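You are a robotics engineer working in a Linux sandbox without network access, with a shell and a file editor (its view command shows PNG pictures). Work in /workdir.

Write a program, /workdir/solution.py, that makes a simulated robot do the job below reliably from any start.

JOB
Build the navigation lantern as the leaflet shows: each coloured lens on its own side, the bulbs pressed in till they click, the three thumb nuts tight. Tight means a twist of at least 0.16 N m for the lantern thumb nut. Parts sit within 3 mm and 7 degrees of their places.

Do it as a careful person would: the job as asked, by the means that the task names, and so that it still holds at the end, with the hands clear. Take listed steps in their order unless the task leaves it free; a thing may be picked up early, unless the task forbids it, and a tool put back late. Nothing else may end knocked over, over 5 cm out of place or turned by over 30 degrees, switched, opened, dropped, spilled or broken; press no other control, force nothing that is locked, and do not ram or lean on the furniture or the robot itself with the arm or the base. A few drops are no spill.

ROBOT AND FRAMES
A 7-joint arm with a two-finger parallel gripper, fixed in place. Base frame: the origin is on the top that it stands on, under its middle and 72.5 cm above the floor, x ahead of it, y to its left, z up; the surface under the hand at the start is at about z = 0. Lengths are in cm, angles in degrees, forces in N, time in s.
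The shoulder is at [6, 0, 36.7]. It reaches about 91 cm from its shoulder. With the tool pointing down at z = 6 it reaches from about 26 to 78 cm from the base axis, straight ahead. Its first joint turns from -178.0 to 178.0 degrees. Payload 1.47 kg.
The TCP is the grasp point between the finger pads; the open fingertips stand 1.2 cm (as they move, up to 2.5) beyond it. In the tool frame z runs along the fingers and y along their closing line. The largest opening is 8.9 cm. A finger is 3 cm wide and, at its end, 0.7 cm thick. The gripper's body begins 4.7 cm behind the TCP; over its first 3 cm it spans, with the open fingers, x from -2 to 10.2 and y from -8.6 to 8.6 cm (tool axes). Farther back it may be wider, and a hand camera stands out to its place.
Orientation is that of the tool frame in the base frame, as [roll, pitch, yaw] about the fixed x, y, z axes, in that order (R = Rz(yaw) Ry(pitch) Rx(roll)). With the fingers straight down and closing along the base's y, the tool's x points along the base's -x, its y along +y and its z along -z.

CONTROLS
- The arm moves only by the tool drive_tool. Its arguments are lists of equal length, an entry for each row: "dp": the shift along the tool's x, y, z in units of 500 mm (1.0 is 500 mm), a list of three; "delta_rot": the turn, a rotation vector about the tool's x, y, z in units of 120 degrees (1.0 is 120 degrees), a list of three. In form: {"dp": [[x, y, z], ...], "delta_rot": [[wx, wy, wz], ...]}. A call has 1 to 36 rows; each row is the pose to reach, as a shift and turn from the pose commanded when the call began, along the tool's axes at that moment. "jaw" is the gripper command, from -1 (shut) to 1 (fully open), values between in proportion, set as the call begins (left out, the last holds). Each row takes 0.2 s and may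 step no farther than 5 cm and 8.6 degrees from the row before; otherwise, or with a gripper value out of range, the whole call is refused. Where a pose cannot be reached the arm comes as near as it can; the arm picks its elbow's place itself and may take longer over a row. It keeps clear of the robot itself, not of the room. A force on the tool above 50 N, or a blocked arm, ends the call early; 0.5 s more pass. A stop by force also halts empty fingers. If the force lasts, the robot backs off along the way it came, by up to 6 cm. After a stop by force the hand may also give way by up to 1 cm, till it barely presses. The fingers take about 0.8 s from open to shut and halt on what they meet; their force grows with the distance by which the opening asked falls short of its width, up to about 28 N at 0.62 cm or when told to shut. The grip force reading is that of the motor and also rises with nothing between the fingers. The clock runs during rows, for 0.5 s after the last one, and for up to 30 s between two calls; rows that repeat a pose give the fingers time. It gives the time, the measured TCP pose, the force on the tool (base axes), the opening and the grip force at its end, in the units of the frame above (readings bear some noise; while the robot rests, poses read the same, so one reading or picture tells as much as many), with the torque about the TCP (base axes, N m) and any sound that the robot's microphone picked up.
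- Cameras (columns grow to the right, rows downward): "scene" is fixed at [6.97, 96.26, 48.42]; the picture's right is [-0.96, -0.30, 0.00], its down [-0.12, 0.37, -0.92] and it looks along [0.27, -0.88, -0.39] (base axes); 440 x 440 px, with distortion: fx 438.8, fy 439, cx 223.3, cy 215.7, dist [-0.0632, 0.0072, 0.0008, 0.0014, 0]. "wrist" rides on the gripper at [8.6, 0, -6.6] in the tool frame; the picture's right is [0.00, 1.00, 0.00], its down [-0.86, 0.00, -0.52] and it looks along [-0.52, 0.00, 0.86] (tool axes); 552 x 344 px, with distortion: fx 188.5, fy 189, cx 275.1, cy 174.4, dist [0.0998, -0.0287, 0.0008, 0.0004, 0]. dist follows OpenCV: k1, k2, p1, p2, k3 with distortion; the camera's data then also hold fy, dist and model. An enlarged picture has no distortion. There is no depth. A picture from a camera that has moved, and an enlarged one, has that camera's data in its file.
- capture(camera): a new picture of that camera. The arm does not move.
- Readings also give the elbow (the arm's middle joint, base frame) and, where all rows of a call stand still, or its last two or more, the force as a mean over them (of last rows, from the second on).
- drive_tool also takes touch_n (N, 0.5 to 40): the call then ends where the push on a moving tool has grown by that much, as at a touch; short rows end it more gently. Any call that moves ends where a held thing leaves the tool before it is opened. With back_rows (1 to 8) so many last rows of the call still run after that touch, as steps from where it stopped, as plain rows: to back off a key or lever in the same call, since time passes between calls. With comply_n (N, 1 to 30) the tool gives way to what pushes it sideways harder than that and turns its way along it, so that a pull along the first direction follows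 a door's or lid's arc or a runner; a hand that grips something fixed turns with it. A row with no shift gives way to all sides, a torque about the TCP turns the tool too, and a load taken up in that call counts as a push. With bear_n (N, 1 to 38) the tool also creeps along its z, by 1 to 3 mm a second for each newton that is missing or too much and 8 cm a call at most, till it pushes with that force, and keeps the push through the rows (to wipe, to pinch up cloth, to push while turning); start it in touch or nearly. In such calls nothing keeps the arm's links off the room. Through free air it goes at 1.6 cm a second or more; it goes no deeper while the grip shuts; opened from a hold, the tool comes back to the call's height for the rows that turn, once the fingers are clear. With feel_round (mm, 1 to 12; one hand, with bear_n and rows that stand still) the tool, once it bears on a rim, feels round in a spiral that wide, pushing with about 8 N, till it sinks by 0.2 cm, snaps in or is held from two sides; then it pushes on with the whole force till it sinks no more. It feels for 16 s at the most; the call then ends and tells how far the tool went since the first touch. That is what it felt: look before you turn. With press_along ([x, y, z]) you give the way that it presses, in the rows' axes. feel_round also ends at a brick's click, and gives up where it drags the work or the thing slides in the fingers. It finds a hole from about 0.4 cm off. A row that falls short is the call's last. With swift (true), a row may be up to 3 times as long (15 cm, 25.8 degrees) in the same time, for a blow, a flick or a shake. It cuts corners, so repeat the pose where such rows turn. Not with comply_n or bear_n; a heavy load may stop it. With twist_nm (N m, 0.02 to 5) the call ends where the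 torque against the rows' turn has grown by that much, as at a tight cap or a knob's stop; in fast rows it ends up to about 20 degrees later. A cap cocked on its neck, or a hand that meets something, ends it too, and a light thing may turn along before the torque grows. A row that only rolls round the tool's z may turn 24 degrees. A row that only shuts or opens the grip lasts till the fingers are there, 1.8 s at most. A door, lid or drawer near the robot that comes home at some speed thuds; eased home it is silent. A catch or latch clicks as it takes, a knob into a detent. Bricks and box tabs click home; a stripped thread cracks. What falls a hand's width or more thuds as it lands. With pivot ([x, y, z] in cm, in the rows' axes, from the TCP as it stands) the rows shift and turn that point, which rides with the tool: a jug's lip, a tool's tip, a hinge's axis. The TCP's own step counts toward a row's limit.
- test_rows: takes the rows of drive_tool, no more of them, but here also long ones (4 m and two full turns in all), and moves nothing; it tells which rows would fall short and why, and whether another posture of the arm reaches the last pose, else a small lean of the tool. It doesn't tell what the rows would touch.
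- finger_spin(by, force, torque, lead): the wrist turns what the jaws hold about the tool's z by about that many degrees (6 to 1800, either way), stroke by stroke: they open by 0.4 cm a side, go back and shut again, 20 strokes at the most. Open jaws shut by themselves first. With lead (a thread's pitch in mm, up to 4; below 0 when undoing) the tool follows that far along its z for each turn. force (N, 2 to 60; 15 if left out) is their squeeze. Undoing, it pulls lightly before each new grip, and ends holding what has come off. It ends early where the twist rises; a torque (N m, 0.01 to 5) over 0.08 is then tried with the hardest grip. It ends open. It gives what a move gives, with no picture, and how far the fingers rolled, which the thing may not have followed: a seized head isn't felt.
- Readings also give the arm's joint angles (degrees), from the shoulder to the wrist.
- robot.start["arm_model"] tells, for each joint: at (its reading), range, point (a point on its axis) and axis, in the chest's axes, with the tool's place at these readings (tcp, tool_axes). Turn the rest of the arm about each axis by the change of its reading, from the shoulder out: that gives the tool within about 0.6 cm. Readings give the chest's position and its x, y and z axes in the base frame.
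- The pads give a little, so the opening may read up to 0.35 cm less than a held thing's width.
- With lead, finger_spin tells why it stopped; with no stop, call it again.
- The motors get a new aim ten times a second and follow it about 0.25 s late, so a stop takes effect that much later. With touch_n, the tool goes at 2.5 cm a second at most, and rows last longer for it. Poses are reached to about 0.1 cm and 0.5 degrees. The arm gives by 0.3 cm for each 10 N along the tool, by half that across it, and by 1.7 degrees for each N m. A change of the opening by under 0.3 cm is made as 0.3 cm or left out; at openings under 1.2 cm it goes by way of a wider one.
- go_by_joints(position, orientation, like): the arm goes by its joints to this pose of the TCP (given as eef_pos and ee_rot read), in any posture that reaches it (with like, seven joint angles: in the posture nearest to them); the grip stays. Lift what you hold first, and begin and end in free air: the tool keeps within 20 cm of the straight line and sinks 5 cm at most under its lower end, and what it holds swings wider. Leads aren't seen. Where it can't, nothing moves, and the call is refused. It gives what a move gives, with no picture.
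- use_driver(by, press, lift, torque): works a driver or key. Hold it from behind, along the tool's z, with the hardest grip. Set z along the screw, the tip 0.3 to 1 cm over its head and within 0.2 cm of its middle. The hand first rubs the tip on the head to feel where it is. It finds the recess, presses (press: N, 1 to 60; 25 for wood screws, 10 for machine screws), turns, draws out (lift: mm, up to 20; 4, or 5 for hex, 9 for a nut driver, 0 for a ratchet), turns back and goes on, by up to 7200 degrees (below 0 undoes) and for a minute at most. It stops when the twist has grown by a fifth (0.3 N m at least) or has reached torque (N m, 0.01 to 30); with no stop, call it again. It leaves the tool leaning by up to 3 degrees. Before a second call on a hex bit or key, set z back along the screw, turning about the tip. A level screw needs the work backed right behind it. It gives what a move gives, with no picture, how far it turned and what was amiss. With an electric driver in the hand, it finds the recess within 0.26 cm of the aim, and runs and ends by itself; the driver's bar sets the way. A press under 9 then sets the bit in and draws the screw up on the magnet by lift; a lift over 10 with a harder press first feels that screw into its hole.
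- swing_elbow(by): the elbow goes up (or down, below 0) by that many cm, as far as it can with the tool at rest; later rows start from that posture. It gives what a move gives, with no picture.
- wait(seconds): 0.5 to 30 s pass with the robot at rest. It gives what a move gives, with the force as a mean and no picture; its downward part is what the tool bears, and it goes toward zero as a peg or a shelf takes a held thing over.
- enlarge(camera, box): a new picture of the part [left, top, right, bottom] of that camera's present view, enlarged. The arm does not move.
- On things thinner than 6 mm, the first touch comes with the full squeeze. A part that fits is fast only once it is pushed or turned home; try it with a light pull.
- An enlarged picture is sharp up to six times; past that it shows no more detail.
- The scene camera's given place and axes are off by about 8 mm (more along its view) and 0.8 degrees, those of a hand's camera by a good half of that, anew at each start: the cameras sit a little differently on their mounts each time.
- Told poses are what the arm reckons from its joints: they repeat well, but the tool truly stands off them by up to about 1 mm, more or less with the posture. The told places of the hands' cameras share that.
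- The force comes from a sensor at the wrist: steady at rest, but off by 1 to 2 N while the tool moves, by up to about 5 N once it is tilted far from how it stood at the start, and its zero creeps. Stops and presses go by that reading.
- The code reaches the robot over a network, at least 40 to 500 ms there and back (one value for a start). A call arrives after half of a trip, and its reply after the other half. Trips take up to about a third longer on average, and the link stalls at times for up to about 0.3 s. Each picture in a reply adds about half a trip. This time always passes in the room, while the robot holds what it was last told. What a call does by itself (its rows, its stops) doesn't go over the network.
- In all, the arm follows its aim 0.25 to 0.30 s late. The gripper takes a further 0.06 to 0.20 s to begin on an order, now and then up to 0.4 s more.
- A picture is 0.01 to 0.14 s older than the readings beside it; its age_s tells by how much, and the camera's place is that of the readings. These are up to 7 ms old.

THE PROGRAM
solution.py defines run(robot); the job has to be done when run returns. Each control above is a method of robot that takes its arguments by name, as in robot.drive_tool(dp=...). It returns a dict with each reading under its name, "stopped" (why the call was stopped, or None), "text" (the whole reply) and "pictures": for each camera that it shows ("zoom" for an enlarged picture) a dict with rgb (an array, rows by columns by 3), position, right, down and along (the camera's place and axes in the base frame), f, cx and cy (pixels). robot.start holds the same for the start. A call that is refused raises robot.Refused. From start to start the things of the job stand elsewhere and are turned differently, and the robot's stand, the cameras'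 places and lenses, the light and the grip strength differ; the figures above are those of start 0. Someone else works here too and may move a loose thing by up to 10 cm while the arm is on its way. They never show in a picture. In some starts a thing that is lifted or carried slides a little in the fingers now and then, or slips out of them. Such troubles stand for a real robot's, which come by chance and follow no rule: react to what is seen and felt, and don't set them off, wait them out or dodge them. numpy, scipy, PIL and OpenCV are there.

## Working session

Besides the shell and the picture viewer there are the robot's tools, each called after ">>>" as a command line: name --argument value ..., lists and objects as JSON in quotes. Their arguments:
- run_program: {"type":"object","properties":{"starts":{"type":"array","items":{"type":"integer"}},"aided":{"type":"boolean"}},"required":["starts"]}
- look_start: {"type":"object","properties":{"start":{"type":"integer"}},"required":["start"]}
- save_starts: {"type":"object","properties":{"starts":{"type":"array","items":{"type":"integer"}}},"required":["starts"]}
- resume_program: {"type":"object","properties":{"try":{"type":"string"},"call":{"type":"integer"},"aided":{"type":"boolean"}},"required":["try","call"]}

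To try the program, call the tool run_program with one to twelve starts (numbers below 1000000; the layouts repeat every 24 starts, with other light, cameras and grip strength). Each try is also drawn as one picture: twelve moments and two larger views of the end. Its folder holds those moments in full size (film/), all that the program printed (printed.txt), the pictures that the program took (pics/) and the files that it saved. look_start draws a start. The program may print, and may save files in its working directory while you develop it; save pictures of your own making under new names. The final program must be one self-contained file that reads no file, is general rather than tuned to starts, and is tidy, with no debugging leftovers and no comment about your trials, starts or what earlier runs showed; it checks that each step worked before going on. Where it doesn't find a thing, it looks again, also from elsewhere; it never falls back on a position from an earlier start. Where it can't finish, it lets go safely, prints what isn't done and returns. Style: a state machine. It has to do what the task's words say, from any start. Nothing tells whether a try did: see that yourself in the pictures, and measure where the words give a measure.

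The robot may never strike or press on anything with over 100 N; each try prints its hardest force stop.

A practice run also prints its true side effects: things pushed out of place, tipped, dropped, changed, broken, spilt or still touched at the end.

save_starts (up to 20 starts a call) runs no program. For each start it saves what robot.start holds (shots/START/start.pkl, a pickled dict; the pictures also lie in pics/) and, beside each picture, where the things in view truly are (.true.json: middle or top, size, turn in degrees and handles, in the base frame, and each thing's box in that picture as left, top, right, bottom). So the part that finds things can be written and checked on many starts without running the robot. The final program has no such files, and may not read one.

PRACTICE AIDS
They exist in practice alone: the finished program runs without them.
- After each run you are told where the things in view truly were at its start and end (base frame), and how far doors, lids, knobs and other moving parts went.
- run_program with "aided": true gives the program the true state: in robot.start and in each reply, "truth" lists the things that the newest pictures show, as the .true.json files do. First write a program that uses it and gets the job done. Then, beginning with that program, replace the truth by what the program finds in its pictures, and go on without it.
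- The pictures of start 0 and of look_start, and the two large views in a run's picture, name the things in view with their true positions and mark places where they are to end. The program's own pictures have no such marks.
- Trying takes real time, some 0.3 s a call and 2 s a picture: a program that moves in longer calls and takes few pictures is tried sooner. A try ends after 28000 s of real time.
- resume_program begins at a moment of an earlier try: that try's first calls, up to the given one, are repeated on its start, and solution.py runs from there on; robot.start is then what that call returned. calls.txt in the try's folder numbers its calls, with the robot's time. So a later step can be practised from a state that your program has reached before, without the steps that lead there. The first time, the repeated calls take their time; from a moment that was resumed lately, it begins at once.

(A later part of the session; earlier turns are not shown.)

```bash
cd /workdir; wc -l src/*; ls dev; cat dev/mk.sh; cat dev/sm.sh; cat dev/lg.sh; ls -d tries/* runs/* 2>/dev/null | tail -20; ls
```

```text
    97 src/a_head.py
   183 src/b_arm.py
   261 src/c_shapes.py
    91 src/d_world.py
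    81 src/e_camera.py
   168 src/f_fit.py
   176 src/g_motion.py
   273 src/h_scout.py
   234 src/i_plan.py
    26 src/j_steps.py
    96 src/k_hand.py
   324 src/l_build.py
  2010 total
ba0.py
ba1.py
cal.py
cal0.pkl
cal1.pkl
cal11.pkl
cal17.pkl
cal2.pkl
cal2.py
cal3.pkl
cal3.py
cal4.pkl
cal4.py
cal5.py
cal6.pkl
cal8.pkl
chain.py
col.py
collect.py
debug.py
e1.py
e1x.py
e2.py
e3.py
e30.py
e40.py
e41.py
e42.py
e43.py
e44.py
e45.py
e46.py
e47.py
e48.py
e49.py
e50.py
e51.py
ed.py
exp.py
exp2.py
geo1.py
grid.py
ih.py
ih2.pkl
ih2.py
ih3.py
ih4.pkl
ih4.py
ih5.pkl
ih5.py
kin0.py
ld.py
lf.py
lg.sh
map1.py
map2.py
map3.py
map4.py
mk.sh
mo.py
mot.py
obs.pkl
off.py
ov.py
parts0.pkl
parts1.pkl
parts11.pkl
parts17.pkl
parts2.pkl
parts3.pkl
parts4.pkl
parts6.pkl
parts8.pkl
pb0.pkl
pb1.pkl
pb11.pkl
pb17.pkl
pb2.pkl
pb3.pkl
pb4.pkl
pb6.pkl
pb8.pkl
pk.py
pl.py
pl2.py
rp.py
rs.py
sc1.py
sc2.py
sc3.pkl
sc3.py
scenery0.pkl
scenery1.pkl
scenery11.pkl
scenery17.pkl
scenery2.pkl
scenery3.pkl
scenery4.pkl
scenery6.pkl
scenery8.pkl
sheet.py
sm.sh
solution_027.py
sv.py
sv2.py
t1.py
t10.py
t11.py
t12.py
t13.py
t14.py
t15.py
t16.py
t17.py
t18.py
t19.py
t2.py
t20.py
t21.py
t22.py
t23.py
t24.py
t25.py
t26.py
t27.py
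t28.py
t3.py
t4.py
t4b.py
t5.py
t6.py
t7.py
t8.py
t9.py
tw.py
vis0.py
#!/bin/bash
# lib.py always; "d": solution.py with logging; "f": final solution.py
cd /workdir; cat src/[a-z]_*.py dev/debug.py > lib.py
if [ "$1" = d ]; then cp lib.py solution.py; fi
if [ "$1" = f ]; then cat src/[a-z]_*.py | grep -v '# DEBUG$' > solution.py; fi
#!/bin/bash
# sm.sh RUNPREFIX : one-line summaries
for r in /workdir/runs/$1_*; do
echo "${r##*start}: t=$(tail -1 $r/log.txt | cut -d' ' -f1) snaps=$(grep -c 'heard: snap' $r/log.txt) other=$(grep 'heard:' $r/log.txt | grep -v 'heard: snap' | grep -oE 'heard: [a-z]+' | cut -c8- | tr '\n' ' ') swingfail=$(grep -c 'swing .* False' $r/log.txt) unw=$(grep -c unwound $r/log.txt) | $(grep SETBACK $r/log.txt | sed -E 's/.*SETBACK (the )?//; s/starboard |lantern |light |anchor |thumb //' | cut -c1-34 | uniq -c | awk '{$1=($1>1?$1"x":""); printf "%s;", $0}' | cut -c1-${2:-330})"
done
#!/bin/bash
# lg.sh RUN from-regex count width [drop-regex]
sed -E "s/stopped: stopped in row/row/; s/: the force on the tool changed.*//; s/^([0-9]+)\/[0-9]+/\1/; s/starboard |lantern |light |anchor //" /workdir/runs/$1/log.txt | grep -vE '> .* op [0-9.]+$|checkpoint' | awk -v r="$2" 'f||$0~r{f=1;print}' | grep -vE "${5:-^$}" | head -${3:-60} | cut -c1-${4:-170}
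runs/029_start39
runs/029_start41
runs/029_start42
runs/029_start43
runs/029_start45
runs/029_start46
runs/030_start24
runs/031_start25
runs/032_start49
runs/032_start50
runs/032_start51
runs/032_start52
runs/032_start53
runs/032_start54
runs/032_start56
runs/032_start59
runs/032_start62
runs/032_start65
runs/032_start68
runs/032_start70
dev
lib.py
pics
runs
shots
solution.py
src
start0
tl.py
```

```bash
cd /workdir; cat src/a_head.py src/b_arm.py
```

```text
"""Builds the navigation lantern as its leaflet shows.

The wrist camera is calibrated on the lantern's base, and every thing is found by fitting the edges of its known
shape to pictures. A state machine then takes the leaflet's steps in order: find a part, plan a grasp (setting the
part down to grasp it anew where need be), pick it, check it in the fingers, seat it by touch and check it again.

Lengths are in cm and angles in degrees. A pose is a 4 x 4 matrix.
"""
import contextlib
import itertools
import math
from collections import Counter, namedtuple
from enum import Enum

import cv2
import numpy as np
from numpy.linalg import inv, norm
from scipy.ndimage import gaussian_filter1d
from scipy.spatial import cKDTree
from scipy.spatial.transform import Rotation


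class Setback(Exception):
    """A step did not work and may be tried again."""


class Stuck(Exception):
    """The job cannot be finished."""


# ---------------------------------------------------------------------------------------------------------- poses

def rigid(position=(0, 0, 0), turn=(0, 0, 0)):
    """The pose of a position and a rotation vector."""
    pose = np.eye(4)
    pose[:3, :3] = cv2.Rodrigues(np.radians(np.array(turn, float)))[0]
    pose[:3, 3] = position
    return pose


def shift(x=0.0, y=0.0, z=0.0):
    return rigid((x, y, z))


def roll(angle):
    return rigid(turn=(angle, 0, 0))


def pitch(angle):
    return rigid(turn=(0, angle, 0))


def spin(angle):
    return rigid(turn=(0, 0, angle))


def apply(pose, points):
    return np.asarray(points, float) @ pose[:3, :3].T + pose[:3, 3]


def unit(vectors):
    return vectors / (norm(vectors, axis=-1, keepdims=True) + 1e-12)


def polar(radius, angle, z=0.0):
    radius, angle, z = np.broadcast_arrays(radius, np.radians(angle), z)
    return np.stack([radius * np.cos(angle), radius * np.sin(angle), z], -1)


def bearing(vector):
    return math.degrees(math.atan2(vector[1], vector[0]))


def angle_between(a, b):
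    return np.degrees(np.arccos(np.clip(np.sum(unit(a) * unit(b), -1), -1, 1)))


def turn_of(pose):
    return Rotation.from_matrix(pose[:3, :3]).as_rotvec(degrees=True)


def gap(a, b):
    """The distance and the angle between two poses."""
    step = inv(a) @ b
    return norm(step[:3, 3]), norm(turn_of(step))


def line(a, b, step, turn=7.5):
    """Evenly spaced poses after a, up to and including b."""
    distance, angle = gap(a, b)
    count = max(1, math.ceil(distance / step - 1e-6), math.ceil(angle / turn))
    way = inv(a) @ b
    return [a @ rigid(way[:3, 3] * k / count, turn_of(way) * k / count) for k in range(1, count + 1)]


UP = np.array([0.0, 0.0, 1.0])
DOWN = roll(180)


# ------------------------------------------------------------------------------------------------------------ arm

FULL_OPENING, HARDEST_PRESS = 8.89, 47.0


def tip_reach(opening):
    """How far the fingertips, which swing on links, stand beyond the TCP."""
    return math.sqrt(5.5 ** 2 - (opening / 2 - 0.9) ** 2) - 3.0


def hand_boxes(narrow, wide):
    """The hand in the tool frame, its fingers anywhere between two openings: low corners, high corners, margins."""
    near, far = sorted([tip_reach(narrow), tip_reach(wide)])
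    inner, outer = narrow / 2, wide / 2
    finger = [(1.5, inner, outer + 0.75, near - 1.3, far, 0.1),
              (1.5, inner, outer + 1.3, near - 4.1, far - 1.3, 0.15),
              (1.5, inner, outer + 2.0, near - 5.4, far - 3.8, 0.3),
              (0.8, inner + 1, min(outer + 3.6, 8.6), -6.0, far - 4.8, 0.3),
              (0.8, inner + 1, min(outer + 5.2, 8.6), -7.5, far - 5.8, 0.3)]
    boxes = [(-x, y0, z0, x, y1, z1, margin) for x, a, b, z0, z1, margin in finger for y0, y1 in ((a, b), (-b, -a))]
    boxes += [(-2.2, -5.3, -5.5, 2.45, 5.3, -4.7, 0.25),
              (-2.45, -5.3, -6.1, 2.8, 5.3, -5.5, 0.2),
              (-2.7, -5.3, -7.0, 3.05, 5.3, -6.1, 0.2),
              (-3.1, -5.3, -8.3, 3.4, 5.3, -7.0, 0.2),
              (-3.75, -5.3, -15.3, 3.75, 5.3, -8.3, 0.4),
              (-5.7, -1.8, -12.0, -3.4, 1.8, -8.2, 0.5),
              (7.2, -1.5, -10.2, 11.0, 1.5, -6.3, 0.6),
              (3.5, -1.5, -13.0, 8.2, 1.5, -9.0, 0.5),
              (-4.6, -4.6, -30.0, 4.6, 4.6, -15.3, 1.0)]
    boxes = np.array(boxes)
    return boxes[:, :3], boxes[:, 3:6], boxes[:, 6]


class Chain:
    """The arm's kinematics, for many postures at once."""

    def __init__(self, start):
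        model, chest = start['arm_model'], np.array(start['chest position'])
        self.at = np.array(model['at'])
        self.axes = unit(np.array(model['axis']))
        self.points = np.array(model['point']) + chest
        self.shoulder = self.points[0]
        self.tool = rigid(np.array(model['tcp']) + chest, turn_of(np.array(model['tool_axes']).T))
        self.low, self.high = np.array(model['range']).T + [[6, 54, 6, 15, 6, 6, 4], [-6, -15, -6, -2, -6, -6, -4]]

    def forward(self, joints):
        """The tool's poses, and a point on each joint's axis with its direction."""
        link = np.tile(np.eye(4), (len(joints), 1, 1))
        points, axes = [], []
        for point, axis, angle in zip(self.points, self.axes, np.radians(joints - self.at).T):
            points.append(link[:, :3, :3] @ point + link[:, :3, 3])
            axes.append(link[:, :3, :3] @ axis)
            cross, angle = np.cross(np.eye(3), axis), angle[:, None, None]
            link[:, :3, :3] = link[:, :3, :3] @ (np.eye(3) + np.sin(angle) * cross + (1 - np.cos(angle)) * cross @ cross)
            link[:, :3, 3] = points[-1] - link[:, :3, :3] @ point
        return link @ self.tool, np.stack(points, 1), np.stack(axes, 1)

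    def postures(self, poses):
        """Elbow-up joints for the poses, with their strains. Near the shoulder the wrist is swung to one side."""
        poses = np.reshape(poses, (-1, 4, 4))
        guess = self.first_guess(poses)
        joints, strain = self.solve(poses, guess, still=[2])
        near = np.flatnonzero(joints[:, 3] > 174)
        for side in (65, -65) if len(near) else ():
            swung, less = self.solve(poses[near], guess[near] + [0, 0, 0, 0, side, 0, -side], still=[4])
            better = less < strain[near]
            joints[near[better]], strain[near[better]] = swung[better], less[better]
        return joints, strain

    def solve(self, poses, seeds, still=()):
        """The joints next to the seeds that reach the poses, and for each the strain: infinite if out of reach."""
        poses = np.reshape(poses, (-1, 4, 4))
        joints = np.broadcast_to(seeds, (len(poses), 7))
        for _ in range(20):
            at, points, axes = self.forward(joints)
            twist = Rotation.from_matrix(poses[:, :3, :3] @ at[:, :3, :3].transpose(0, 2, 1)).as_rotvec()
            error = np.concatenate([poses[:, :3, 3] - at[:, :3, 3], 20 * twist], 1)
            if abs(error).max() < 0.01:
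                break
            slope = np.concatenate([np.cross(axes, at[:, None, :3, 3] - points), 20 * axes], 2)
            slope[:, list(still)] = 0
            step = np.degrees(slope @ np.linalg.solve(slope.transpose(0, 2, 1) @ slope + np.eye(6), error[..., None]))
            joints = joints + step[..., 0] * np.minimum(1, 25 / (abs(step).max(1) + 1e-9))
        joints = np.array(joints)
        if still:
            joints[:, 6] = (joints[:, 6] + 180) % 360 - 180
        room = np.minimum(joints - self.low, self.high - joints)
        strain = np.clip(1 - room / [20, 22, 20, 8, 20, 20, 25], 0, 1) @ [1, 1.5, 1, 4, 1, 1, 1]
        strain += abs(joints) @ [0, 0, 1, 0, 1, 0, 1] / 400
        return joints, np.where((room.min(1) > 0) & (norm(error, axis=1) < 0.1), strain, np.inf)

    def first_guess(self, poses):
        wrist = poses[:, :3, 3] - 20 * poses[:, :3, 2] - self.shoulder
        stretch = np.clip((norm(wrist[:, :2], axis=1) - 20) / 50, 0, 1)
        joints = np.zeros((len(poses), 7))
        joints[:, 0] = np.degrees(np.arctan2(wrist[:, 1], wrist[:, 0]))
        joints[:, 1], joints[:, 3] = 70 * stretch ** 2 - 10, 170 - 110 * stretch
        joints[:, 5] = 180 - joints[:, 1] - joints[:, 3]
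        turn = self.forward(joints)[0][:, :3, :3].transpose(0, 2, 1) @ poses[:, :3, :3]
        joints[:, 6] = np.degrees(np.arctan2(turn[:, 1, 0] - turn[:, 0, 1], turn[:, 0, 0] + turn[:, 1, 1]))
        return joints


class Arm:
    """Drives the robot, and keeps its newest readings and the pose last commanded (the aim)."""

    def __init__(self, robot):
        self.robot = robot
        self.chain = Chain(robot.start)
        self.clicked = False
        self.read(robot.start)
        self.aim = self.pose

    def read(self, reply):
        self.pose = rigid(reply['eef_pos'], Rotation.from_euler('xyz', reply['ee_rot'], True).as_rotvec(True))
        self.joints = np.array(reply['joint angles'])
        self.opening = reply['opening']
        self.force = np.array(reply.get('mean force', reply['ft_force']))
        self.text, sound = reply['text'], reply.get('heard') or ''
        self.clicked = ('snap' in sound or self.clicked) and 'pop' not in sound
        DEBUG.reply(reply)  # DEBUG
        return reply

    def rows(self, poses, **options):
        steps = [inv(self.aim) @ pose for pose in poses]
        return self.read(self.robot.drive_tool(dp=[list(step[:3, 3] / 50) for step in steps],
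                                               delta_rot=[list(turn_of(step) / 120) for step in steps], **options))

    def drive(self, waypoints, step=4.6, **options):
        """Goes through the waypoints in straight lines; False if it ended early."""
        poses = [pose for a, b in zip([self.aim] + waypoints, waypoints) for pose in line(a, b, step)]
        for first in range(0, len(poses), 20):
            part = poses[first:first + 20]
            reply = self.rows(part, **options)
            if reply['stopped'] or 'stopped in row' in self.text or 'out of reach' in self.text:
                self.halt_on([self.aim] + part)
                return False
            self.aim = part[-1]
            if 'snap' in self.text and gap(self.aim, self.pose)[0] > 0.2:
                self.halt_on(part)
                return False
        return True

    def halt_on(self, poses):
        """After an early end the aim lies on the path, beside the tool."""
        path = [pose for a, b in zip(poses, poses[1:] + poses[-1:]) for pose in [a] + line(a, b, 0.03)]
        nearest = min(path, key=lambda pose: norm(pose[:3, 3] - self.pose[:3, 3]))
        distance, angle = gap(nearest, self.pose)
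        self.aim = nearest if distance < 0.25 and angle < 1.5 else self.pose

    def settle(self, pose, joints):
        """Takes a pose by the joints, which makes the aim exact and undoes any drift of the elbow."""
        try:
            self.read(self.robot.go_by_joints(
                position=list(pose[:3, 3]), like=list(joints),
                orientation=list(Rotation.from_matrix(pose[:3, :3]).as_euler('xyz', True))))
        except self.robot.Refused:
            return False
        self.aim = pose if gap(pose, self.pose)[0] < 0.3 else self.pose
        return True

    def press(self, depth):
        """Pushes straight down, ever harder and giving way sideways, till something clicks."""
        lowest = self.aim[2, 3] - depth
        while not self.clicked and self.force[2] < HARDEST_PRESS - 2 and self.aim[2, 3] > lowest:
            step = np.clip((HARDEST_PRESS - self.force[2]) / 100, 0.04, 0.2)
            if not self.drive([shift(*0.01 * self.force[:2] * (self.force[2] > 5), -step) @ self.aim]):
                break
            DEBUG.say('pressed', self.pose[:3, 3], self.force)  # DEBUG

    def jaw(self, opening):
        self.rows([self.aim], jaw=float(np.clip(2 * opening / FULL_OPENING - 1, -1, 1)))

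    def rest(self):
        self.read(self.robot.wait(seconds=0.5))

    def screw(self, angle, torque):
        """Turns the nut between the fingers clockwise: how far they rolled, and whether it took the torque."""
        reply = self.read(self.robot.finger_spin(by=float(angle), torque=torque, lead=THREAD_PITCH * 10))
        self.aim = self.pose
        return reply['fingers rolled'], 'rose to the torque' in self.text
```

```bash
cd /workdir; cat src/g_motion.py
```

```text
# --------------------------------------------------------------------------------------------------------- motion

# What is held: the thing, its pose in the tool frame as last seen, the grip, and that pose as it was taken.
Held = namedtuple('Held', 'thing pose grip taken')


def lifted(pose, height):
    """The tool's pose, or poses, moved up along the pads."""
    closing = pose[..., :3, 1]
    pose = pose.copy()
    pose[..., :3, 3] += height * unit(UP - closing * closing[..., 2:])
    return pose


class Mover:
    """Moves the hand through free air, clear of the known things."""

    def __init__(self, arm, camera, things):
        self.arm, self.chain, self.camera, self.things = arm, arm.chain, camera, things
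        self.held = None

    def obstacles(self, *left_out):
        left_out += (self.held.thing,) if self.held else ()
        return Obstacles([thing for thing in self.things if thing not in left_out])

    def room(self, obstacles, pose, joints):
        """The clearance of the arm, the hand and what it holds."""
        room = min(obstacles.hand_room(pose, self.arm.opening, self.arm.opening),
                   obstacles.link_room(self.chain, joints))
        if self.held and room > 0:
            room = min(room, obstacles.distance(apply(pose @ self.held.pose, self.held.thing.shape.cloud[::3])).min())
        return room

    def climb(self, rungs, height, obstacles):
        """Adds postures to these that lead up to that height: straight up, as far as reach and room allow."""
        pose = self.chain.forward(rungs[-1][None])[0][0]
        while pose[2, 3] < height - 0.5:
            outward = unit((pose[:3, 3] - 20 * pose[:3, 2] - self.chain.shoulder) * [1, 1, 0])
            steps = min(height - pose[2, 3], 4.0) * UP + np.outer((0, 1, -1, 2.2, -2.2, 5, -5), outward)
            options, strain = self.chain.solve([rigid(step) @ pose for step in steps], rungs[-1])
            least = min(self.room(obstacles, pose, rungs[-1]) - 0.1, 0.6)
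            for step, joints in zip(steps[np.isfinite(strain)], options[np.isfinite(strain)]):
                if all(self.room(obstacles, rigid(share * step) @ pose, joints) > least for share in (0.5, 1)):
                    pose = rigid(step) @ pose
                    rungs.append(joints)
                    break
            else:
                return

    def sweep(self, start, end):
        """Joints at an even number of short steps along the straight way between two postures."""
        poses = self.chain.forward(np.linspace(start, end, 13))[0]
        distance, angle = 12 * np.max([gap(*pair) for pair in zip(poses, poses[1:])], 0)
        return np.linspace(start, end, 2 * math.ceil(max(distance / 4.2, angle / 7) - 0.02) + 1)

    def clear_way(self, start, end, obstacles):
        """The lowest way between two postures that leaves room, less of it only near its ends.

        It is given as the postures that lead up from the start, and those that lead down to the end.
        """
        ends = self.chain.forward(np.array([start, end]))[0]
        rooms = np.array([self.room(obstacles, *at) for at in zip(ends, (start, end))])
        lowest = 0 if gap(*ends)[0] < 5 else np.clip(ends[1, 2, 3], 14, 22)
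        up, down = [start], [end]
        for height in [lowest] + [height for height in (18, 22, 26, 30, 37, 44) if height > lowest]:
            self.climb(up, height, obstacles)
            self.climb(down, height, obstacles)
            joints = self.sweep(up[-1], down[-1])
            poses = self.chain.forward(joints)[0]
            needed = (rooms - 0.15 + 0.1 * norm(poses[:, None, :3, 3] - ends[:, :3, 3], axis=2)).min(1)
            if all(self.room(obstacles, *at) > min(room, 1.5) for *at, room in zip(poses, joints, needed)):
                return up, down[::-1]
        raise Setback('no clear way for the arm')

    def back_out(self, obstacles):
        """Takes the hand straight up out of a tight place."""
        poses = [lifted(self.arm.aim, height) for height in range(0, 17, 2)]
        rooms = np.array([self.room(obstacles, pose, self.arm.joints) for pose in poses])
        free = np.argmax(rooms >= min(rooms.max() - 0.2, 2.5))
        if free:
            self.arm.drive([poses[free]], step=2)

    def travel(self, goal):
        """Goes to a pose in free air; by way of a perch if the arm has wound itself up."""
        if not self.follow_way(goal) or abs(self.arm.joints[2]) > 110:
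            self.unwind()
            if not self.follow_way(goal):
                raise Setback('the arm could not follow its way')

    def follow_way(self, goal):
        """Takes the lowest clear way to the goal, and tells if the arm got there."""
        obstacles = self.obstacles()
        if gap(self.arm.aim, goal)[0] > 3:
            self.back_out(obstacles)
        start, end = self.chain.postures([self.arm.aim, goal])[0]
        start[6] += 360 * round((self.arm.joints[6] - start[6]) / 360)
        up, down = self.clear_way(start, end, obstacles)
        return (self.trace(up[1:]) and self.cross(up[-1], down[0], obstacles)
                and obstacles.link_room(self.chain, self.posture(goal)) > 0 and self.trace(down[1:-1], goal))

    def posture(self, pose):
        """The joints that the arm would have in that pose, with its elbow as it is."""
        return self.chain.solve(pose, self.arm.joints)[0][0]

    def trace(self, postures, *last):
        """Takes the tool through its poses in these postures, the robot placing the elbow; tells if it got there."""
        poses = list(self.chain.forward(np.reshape(postures, (-1, 7)))[0])
        poses += [pose for pose in last if poses or max(gap(self.arm.aim, pose)) > 0.02]
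        arrived = self.arm.drive(poses)
        if not arrived and 'out of reach' not in self.arm.text:
            raise Setback('the arm was stopped on its way')
        return arrived

    def cross(self, start, end, obstacles):
        """Sweeps to another posture: if it is far, by the joints where it can, lest the robot turn its wrist over."""
        wide = abs(end - start).max() > 20
        for stage in np.array_split(self.sweep(start, end)[2::2], 1 + abs(end[0] - start[0]) // 70):
            if not (wide and self.swing(stage[-1], obstacles) or self.trace(stage)):
                return self.swing(end, obstacles)
        elbows = self.chain.forward(np.array([self.arm.joints, end]))[1][:, 3]
        if norm(elbows[0] - elbows[1]) > 8 or abs(self.arm.joints - end)[4:].max() > 60:
            DEBUG.say('travel', self.arm.joints.round(), end.round())  # DEBUG
            self.swing(end, obstacles)
        return True

    def swing(self, end, obstacles):
        """Goes to a posture by the joints, if there is room for that and the robot will."""
        joints = self.sweep(self.posture(self.arm.aim), end)
        poses = self.chain.forward(joints)[0]
        clear = all(self.room(obstacles, *at) > 0.8 for at in zip(poses, joints))
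        done = clear and self.arm.settle(poses[-1], end)
        DEBUG.say('swing', clear, done, int(np.ptp(joints, axis=0).max()), 'off', int(abs(self.arm.joints - end).max()), end.round())  # DEBUG
        return done

    def perch(self, azimuth):
        """A pose high over the table, from which the camera sees far."""
        return rigid(self.chain.shoulder * [1, 1, 0] + polar(42, azimuth, 45)) @ spin(azimuth) @ DOWN @ pitch(30)

    def unwind(self):
        """Takes the arm up to a perch, and into its usual posture there."""
        self.arm.drive([shift(z=max(0.0, 36 - self.arm.aim[2, 3])) @ self.arm.aim])
        pose = self.perch(bearing(self.arm.aim[:3, 3] - self.chain.shoulder))
        self.arm.settle(pose, self.arm.joints)
        self.arm.settle(pose, self.chain.postures(pose)[0][0])
        DEBUG.say('unwound', self.arm.joints.round())  # DEBUG

    def look_from(self, point, distance=26.0, slant=15.0, sight=(20, 0), unlike=(), ignoring=()):
        """Takes the camera to where it sees the point, about so far from the vertical, and not as from unlike.

        The sight tells how far the line of sight is off the tool's axis: toward the fingers, and sideways.
        """
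        back = apply(roll(sight[1]) @ pitch(-sight[0]), -UP)
        options = []
        for heading, lean, reach in itertools.product(range(0, 360, 15), range(-30, 60, 10), (1, 1.25)):
            turn = spin(heading) @ DOWN @ pitch(lean)
            toward = apply(turn, back)
            if all(angle_between(toward, eye - point) > 30 for eye in unlike):
                eye = point + reach * distance * toward
                options.append((rigid(eye - apply(turn, self.camera.mount[:3, 3])) @ turn,
                                abs(angle_between(toward, UP) - slant) / 25 + 3 * (reach - 1), eye))
        joints, strain = self.chain.postures([pose for pose, _, _ in options])
        costs = strain + [cost for _, cost, _ in options] + abs(joints - self.arm.joints).max(1) / 100
        obstacles, screens = self.obstacles(), self.obstacles(*ignoring)
        spots = point + 0.8 * np.vstack([np.eye(3), -np.eye(3)[:2]])
        lowest, best = np.inf, None
        for i in np.argsort(costs):
            if costs[i] >= lowest:
                break
            cost = costs[i] + 4 * screens.hides(spots, options[i][2]).mean()
            if cost < lowest and self.room(obstacles, options[i][0], joints[i]) > 2:
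                lowest, best = cost, options[i][0]
        if best is None:
            raise Setback('no place to look from')
        self.travel(best)
```

```bash
cd /workdir; cat src/l_build.py src/j_steps.py
```

```text
# -------------------------------------------------------------------------------------------------- state machine

class State(Enum):
    """Each state is handled by the builder's method of the same name, which gives the next state."""
    SURVEY = 'survey'
    CHOOSE = 'choose'
    PICK = 'pick'
    CARRY = 'carry'
    SEAT = 'seat'
    PARK = 'park'
    CHECK = 'check'
    PRESS = 'press'
    RUN_DOWN = 'run_down'
    TIGHTEN = 'tighten'
    RECOVER = 'recover'
    DONE = 'done'


# Where to try next when a part does not go in. It is least certain along x, which is the camera's direction.
NUDGES = [np.eye(4)] + [rigid((sign * x, sign * y, 0), (0, 0, sign * turn)) for x, y, turn in (
    (0.1, 0, 0), (0.2, 0, 0), (0, 0.1, 0), (0, 0, 1), (0.32, 0, 0), (0, 0.2, 0), (0, 0, 2)) for sign in (1, -1)]
# How far a seated part's middle, and its farthest point, may seem to be off. A nut is only set on its rod at first.
TOLERANCES = {NUT: (0.8, 0.8), RED_LENS: (0.25, 0.42), GREEN_LENS: (0.25, 0.42), WHITE_LENS: (0.25, 0.42)}
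TIGHTENING_TORQUE = 0.24
MOST_SETBACKS, MOST_STATES = 16, 160


class Builder:
    def __init__(self, robot):
        self.arm = Arm(robot)
        self.mover = Mover(self.arm, Camera(robot, self.arm), [])
        self.scout, self.hand = Scout(self.mover), Hand(self.mover)
        self.planner = Planner(self.mover, self.scout)
        self.seated, self.last_seen, self.tight = [], [], []
        self.thing = self.move = self.goals = self.goal = None
        self.surveyed = False
        self.counts = Counter()

    def run(self):
        state = State.SURVEY
        state = DEBUG.resume(self) or state  # DEBUG
        try:
            while state is not State.DONE:
                DEBUG.say('==', state.name, len(self.seated))  # DEBUG
                DEBUG.watch()  # DEBUG
                if self.count('states') > MOST_STATES:
                    raise Stuck('a step makes no headway')
                try:
                    state = getattr(self, state.value)()
                except (Setback, self.arm.robot.Refused) as setback:
                    DEBUG.say('SETBACK', setback); DEBUG.checkpoint(self, 'setback')  # DEBUG
                    self.counts['misfits'] += state in (State.SEAT, State.CHECK)
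                    if self.count('setbacks') > MOST_SETBACKS:
                        raise Stuck(setback) from None
                    state = State.RECOVER
            print('The lantern is built and its three nuts are tight.')
        except Stuck as reason:
            left = [step.shape.name for step in STEPS[len(self.seated):]] + ['tightening the nuts']
            print(f'Giving up: {reason}. Not done: {", ".join(left)}.')
        self.leave()

    def count(self, event):
        """Counts an event within the present step."""
        self.counts[event] += 1
        return self.counts[event]

    @property
    def step(self):
        return STEPS[len(self.seated)]

    def seats(self):
        return seat_goals(self.step, self.scout.all(self.step.carrier)[0])

    def loose(self, shape):
        return [thing for thing in self.scout.all(shape) if thing not in self.seated]

    def survey(self):
        self.scout.survey()
        self.surveyed = True
        return State.CHOOSE

    def choose(self):
        """Finds a part for the next step, and a way to pick it up."""
        DEBUG.checkpoint(self, 'choose')  # DEBUG
        if len(self.seated) == len(STEPS) and DEBUG.EARLY: return State.DONE  # DEBUG
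        if len(self.seated) == len(STEPS):
            return State.RUN_DOWN
        shape = self.step.shape
        if not self.loose(shape):
            self.scout.hunt(shape, self.last_seen[-1:])
        parts = sorted(self.loose(shape), key=lambda thing: (thing is not self.thing, thing.tilt > 20,
                                                             awkwardness(thing.middle)))
        for self.thing in parts:
            if not self.scout.inspect(self.thing):
                self.last_seen.append(self.thing.middle)
                raise Setback(f'the {shape.name} has gone from its place')
            self.goals = self.seats()
            self.goal = min(self.goals.poses, key=lambda pose: unlikeness(shape, pose, self.thing.pose))
            if self.verdict(self.thing.pose) is not State.CHOOSE:
                return State.CHECK
            self.move = self.planner.plan(self.thing, self.goals)
            if self.move:
                return State.PICK
        for self.thing in parts:
            self.move = self.planner.shifting(self.thing, self.goals)
            if self.move:
                return State.PICK
        raise Setback(f'no way to grasp the {shape.name}')

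    def pick(self):
        if self.count('picks') > 12:
            raise Stuck(f'the {self.thing.shape.name} was picked up many times in vain')
        self.counts['tries'] = self.counts['slides'] = 0
        self.arm.clicked = False
        self.planner.shunned.append(self.thing.pose @ self.move.grasp)
        self.hand.pick(self.thing, self.move)
        self.planner.shunned.pop()
        return State.CARRY

    def carry(self):
        """Takes the held part over its seat if the grasp allows, else over a place to set it down."""
        if self.knows_grasp():
            self.count('doubts')
            self.hand.measure()
            self.counts['doubts'] = 0
        self.take_over(self.places())
        return State.SEAT if self.goals.carrier else State.PARK

    def places(self):
        """Where the held part may go, best first."""
        if self.knows_grasp():
            if self.counts['tries'] < len(NUDGES):
                yield self.seats()
            if self.counts['tries'] < 2 * len(NUDGES):
                yield self.planner.standing(self.thing)
        if self.move.goal[2, 3] < FLOOR_TOP - 0.3 and self.thing.shape is not SCREEN:
            yield ranked([self.move.goal])
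        yield self.planner.lying(self.thing)
        yield self.any_place()

    def any_place(self):
        return self.planner.parking(self.thing, headings(self.arm.pose @ self.mover.held.pose))

    def take_over(self, choices):
        """Takes the held part over the best goal of the first choice that has one in reach."""
        held = self.mover.held
        for self.goals in choices:
            self.goal = self.planner.placing(inv(held.pose), held.grip, self.goals, self.mover.obstacles(), -0.13)[1]
            if self.goal is not None:
                return self.mover.travel(shift(z=self.goals.rise) @ self.goal @ inv(held.pose))
        raise Setback(f'no place for the {self.thing.shape.name}')

    def knows_grasp(self):
        return not self.move.grip.play and self.counts['doubts'] < 2

    def has_slid(self):
        """Whether the part has slid in the fingers, so that its way must be planned anew."""
        return self.knows_grasp() and self.hand.measure() and self.count('slides') < 4

    def sight(self):
        """The shift of the seat as it is seen from here."""
        carrier = self.goals.carrier
        shape = CUP_RINGS if carrier.shape is PARTS_BOARD else SOCKETS if len(self.seated) < 9 else carrier.shape
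        picture = self.mover.camera.shoot(apply(carrier.pose, shape.edges[:, :3].mean(0)), 5 if shape is SOCKETS else 11)
        obstacles = Obstacles([thing for thing in self.mover.things if thing is not carrier])
        pose = fit(shape, carrier.pose, [picture], (0.15, 0.15, 0.01, 0, 0, 0.3), 0.2, obstacles=obstacles)
        score = support(shape, pose, [picture], obstacles)
        DEBUG.note('sight', shape, pose, [picture], score, (pose - carrier.pose)[:3, 3], turn_of(pose @ inv(carrier.pose)))  # DEBUG
        if score < 0.35 and len(self.seated) < 3:
            self.counts['misfits'] += 3
            raise Setback('the sockets are not where they were')
        return np.eye(4) if shape is BASE or score < 0.45 else pose @ inv(carrier.pose)

    def seat(self):
        """Lines the held part up with its seat by sight, and feels it in."""
        shape, entry, home, hand = self.thing.shape, self.goals.entry, self.goals.home, self.hand
        for height in (entry + 0.7, entry + 0.4):
            if self.has_slid():
                return State.CARRY
            goal = self.sight() @ self.goal
            frame = rigid(goal[:3, 3]) @ spin(bearing(self.arm.aim[:3, 1]) + 90)
            goal = frame @ NUDGES[self.counts['tries'] % len(NUDGES)] @ inv(frame) @ goal
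            if hand.lower(goal, height, 4) > height + 0.25:
                self.planner.shunned.append(self.arm.aim)
                self.counts['tries'] += len(NUDGES) // 2 + 1
                raise Setback(f'the {shape.name} met something over its seat')
        if shape is BULB:
            height = hand.lower(goal, -0.2, 15)
        else:
            height = hand.lower(goal, max(entry - 0.8, -0.15), 3)
            if height < entry - 0.2:
                height = hand.lower(goal, -0.15, 3 if shape in (NUT, SCREEN) else 7)
        if height > home:
            hand.withdraw(entry + 0.7 - height)
            return State.SEAT if self.count('tries') % len(NUDGES) else State.CARRY
        hand.release(APPROACH)
        self.thing.pose = self.goal
        return State.CHOOSE if self.goals.carrier.shape is PARTS_BOARD else State.CHECK

    def park(self):
        """Sets the held part down on a board, to grasp it anew."""
        if self.has_slid():
            return State.CARRY
        self.hand.lower(self.goal, -0.3 if self.goal[2, 3] < 1 else 0.0, 3)
        self.hand.release(APPROACH)
        self.counts['doubts'] = 0
        return State.CHOOSE

    def verdict(self, pose):
        """What a part in that pose calls for: CHECK if it sits in its seat, PRESS if it stands in it, else CHOOSE."""
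        shape = self.thing.shape
        off = apply(pose, shape.middle) - apply(self.goal, shape.middle)
        if shape is BULB and norm(off[:2]) < 0.35 and abs(off[2]) < 1.3 and not (self.arm.clicked and off[2] < 0.25):
            return State.PRESS
        middle, farthest = TOLERANCES.get(shape, (0.25, 0.3))
        return State.CHECK if norm(off) < middle and unlikeness(shape, pose, self.goal) < farthest else State.CHOOSE

    def check(self):
        """Looks whether the part sits in its seat: from where the hand is, and in doubt from two sides."""
        thing, shape = self.thing, self.thing.shape
        picture, obstacles = self.hand.picture_of(shape, self.goal), self.mover.obstacles(thing)
        pose = fit(shape, self.goal, [picture], (0.1, 0.1, 0.2, 2, 2, 2), 0.25, obstacles=obstacles)
        score = support(shape, pose, [picture], obstacles)
        DEBUG.note('check', shape, pose, [picture], score, (pose - self.goal)[:3, 3], unlikeness(shape, pose, self.goal))  # DEBUG
        if score < 0.5 or unlikeness(shape, pose, self.goal) > 0.2 or shape is DECK:
            thing.pose = self.goal
            if not self.scout.inspect(thing, trust=0.05 * (shape not in (DECK, NUT))):
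                self.last_seen.append(thing.middle)
                raise Setback(f'the {shape.name} is not in its seat')
            pose = thing.pose
        if self.verdict(pose) is State.PRESS:
            return State.PRESS
        if self.verdict(pose) is State.CHOOSE:
            raise Setback(f'the {shape.name} does not sit right')
        thing.pose = pose if shape in (DECK, NUT) else self.goal
        self.seated.append(thing)
        self.arm.clicked = False
        self.counts.clear()
        self.planner.shunned.clear()
        return State.CHOOSE

    def press(self):
        """Presses a bulb that stands in its socket home with the fingertips."""
        if self.count('presses') > 3:
            raise Stuck('a bulb does not click home')
        grip = Grip(None, None, 0.0, 0.0)
        grasp = shift(z=BULB.cloud[:, 2].max() + tip_reach(0)) @ DOWN
        goal = self.planner.placing(grasp, grip, self.seats(), self.mover.obstacles(self.thing))[1]
        if goal is None:
            raise Setback('no way to press the bulb')
        self.arm.jaw(0)
        self.mover.travel(shift(z=3) @ goal @ grasp)
        self.arm.clicked = False
        self.arm.drive([goal @ grasp], step=0.5, touch_n=6)
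        self.arm.press(3.0)
        self.hand.withdraw(APPROACH)
        return State.CHECK

    def turn_nut(self, nut, angle):
        """Screws a nut on by about that angle or till it is tight: how far it turned, and whether it is tight."""
        grip = NUT.grips[0]
        nut.pose = rigid(nut.pose[:3, 3])
        self.hand.reach_for(nut, self.planner.screwing(nut, grip), grip)
        turned, tight = 0.0, False
        while turned < angle - 20 and not tight:
            rolled, tight = self.arm.screw(min(angle - turned, 1000), TIGHTENING_TORQUE)
            DEBUG.say('screwed', rolled, tight, self.arm.pose[:3, 3])  # DEBUG
            if rolled < 5 and not tight:
                raise Setback('the fingers did not turn the nut')
            turned += rolled
        nut.pose = shift(z=-THREAD_PITCH * turned / 360) @ nut.pose
        self.hand.withdraw(APPROACH)
        return turned, tight

    def run_down(self):
        """Runs the nuts down till just over the top, which one nut alone would tip."""
        for nut in self.scout.all(NUT):
            if not self.scout.inspect(nut):
                raise Stuck('a nut has left its rod')
            play = nut.middle[2] - NUT.middle[2] - NUT_SEAT
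            if play > 0.2:
                self.turn_nut(nut, (play - 0.08) / THREAD_PITCH * 360)
                return State.RUN_DOWN
        return State.TIGHTEN

    def tighten(self):
        """Tightens the nuts in turn, till none of the three turns any more."""
        nuts = self.scout.all(NUT)
        turns = self.count('turns')
        if turns > 24:
            raise Stuck('the nuts do not come tight')
        turned, tight = self.turn_nut(nuts[turns % 3], 360)
        self.tight = self.tight + [turned] if tight and turned < 30 else [turned] * tight
        return State.DONE if len(self.tight) == 3 else State.TIGHTEN

    def recover(self):
        """Takes the hand up, and goes on with what it holds or starts the step anew."""
        self.arm.rest()
        if self.mover.held and not self.hand.holds():
            self.thing.pose = self.arm.pose @ self.mover.held.pose
            self.last_seen.append(self.thing.middle)
            self.mover.things.remove(self.thing)
            self.mover.held = None
        if self.arm.aim[2, 3] < 22:
            self.hand.withdraw(APPROACH)
        if self.counts['misfits'] > 2:
            self.counts['misfits'] = 0
            self.scout.follow(self.scout.all(BASE)[0], self.seated)
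        return State.CARRY if self.mover.held else State.CHOOSE if self.surveyed else State.SURVEY

    def leave(self):
        """Sets down whatever is still held, and takes the hand clear."""
        if self.hand.holds():
            with contextlib.suppress(Setback):
                self.take_over([self.any_place()])
            self.arm.drive([shift(z=-self.arm.aim[2, 3]) @ self.arm.aim], step=0.5, touch_n=3)
            self.hand.release(APPROACH)
        self.hand.withdraw(6)


def run(robot):
    Builder(robot).run()


# -------------------------------------------------------------------------------------------------------- leaflet

# A step: the part, what carries it, its seat on that, and the entry, home and lean of its goals.
Step = namedtuple('Step', 'shape carrier seat entry home lean')

STEPS = [
    *[Step(BULB, BASE, rigid(polar(SOCKET_RADIUS, angle, FLOOR_TOP + 0.05)), 1.15, 0.8, 21)
      for angle in (PORT, STERN, STARBOARD)],
    *[Step(SCREEN, BASE, spin(angle) @ shift(SCREEN_RADIUS, 0, FLOOR_TOP), 1.6, 0.35, 36) for angle in RODS],
    *[Step(lens, BASE, spin(angle) @ shift(z=FLOOR_TOP), 0.6, 0.35, 36)
      for lens, angle in ((GREEN_LENS, STARBOARD), (WHITE_LENS, STERN), (RED_LENS, PORT))],
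    Step(DECK, BASE, shift(z=DECK_SEAT), ROD_TOP - DECK_SEAT, 6.0, 36),
    Step(BULB, DECK, shift(z=0.6), 1.3, 0.9, 21),
    Step(ROUND_LENS, DECK, shift(z=0.5), 0.4, 0.22, 36),
    Step(TOP, BASE, shift(z=TOP_SEAT), ROD_TOP - TOP_SEAT, 1.0, 36),
    *[Step(NUT, BASE, rigid(polar(ROD_RADIUS, angle, 14.0)), 1.0, 0.8, 16) for angle in RODS]]


def seat_goals(step, carrier):
    """All the poses in which a step's part sits right in its seat."""
    seat = carrier.pose @ step.seat
    turns = [spin(angle) for angle in range(0, 360, 15)] if step.shape.round else [np.eye(4)]
    poses = np.array([seat @ turn @ alike for turn in turns for alike in step.shape.alike])
    return Goals(poses, np.zeros(len(poses)), step.lean, ROD_TOP + 1.5 - seat[2, 3], carrier, step.entry, step.home)
```

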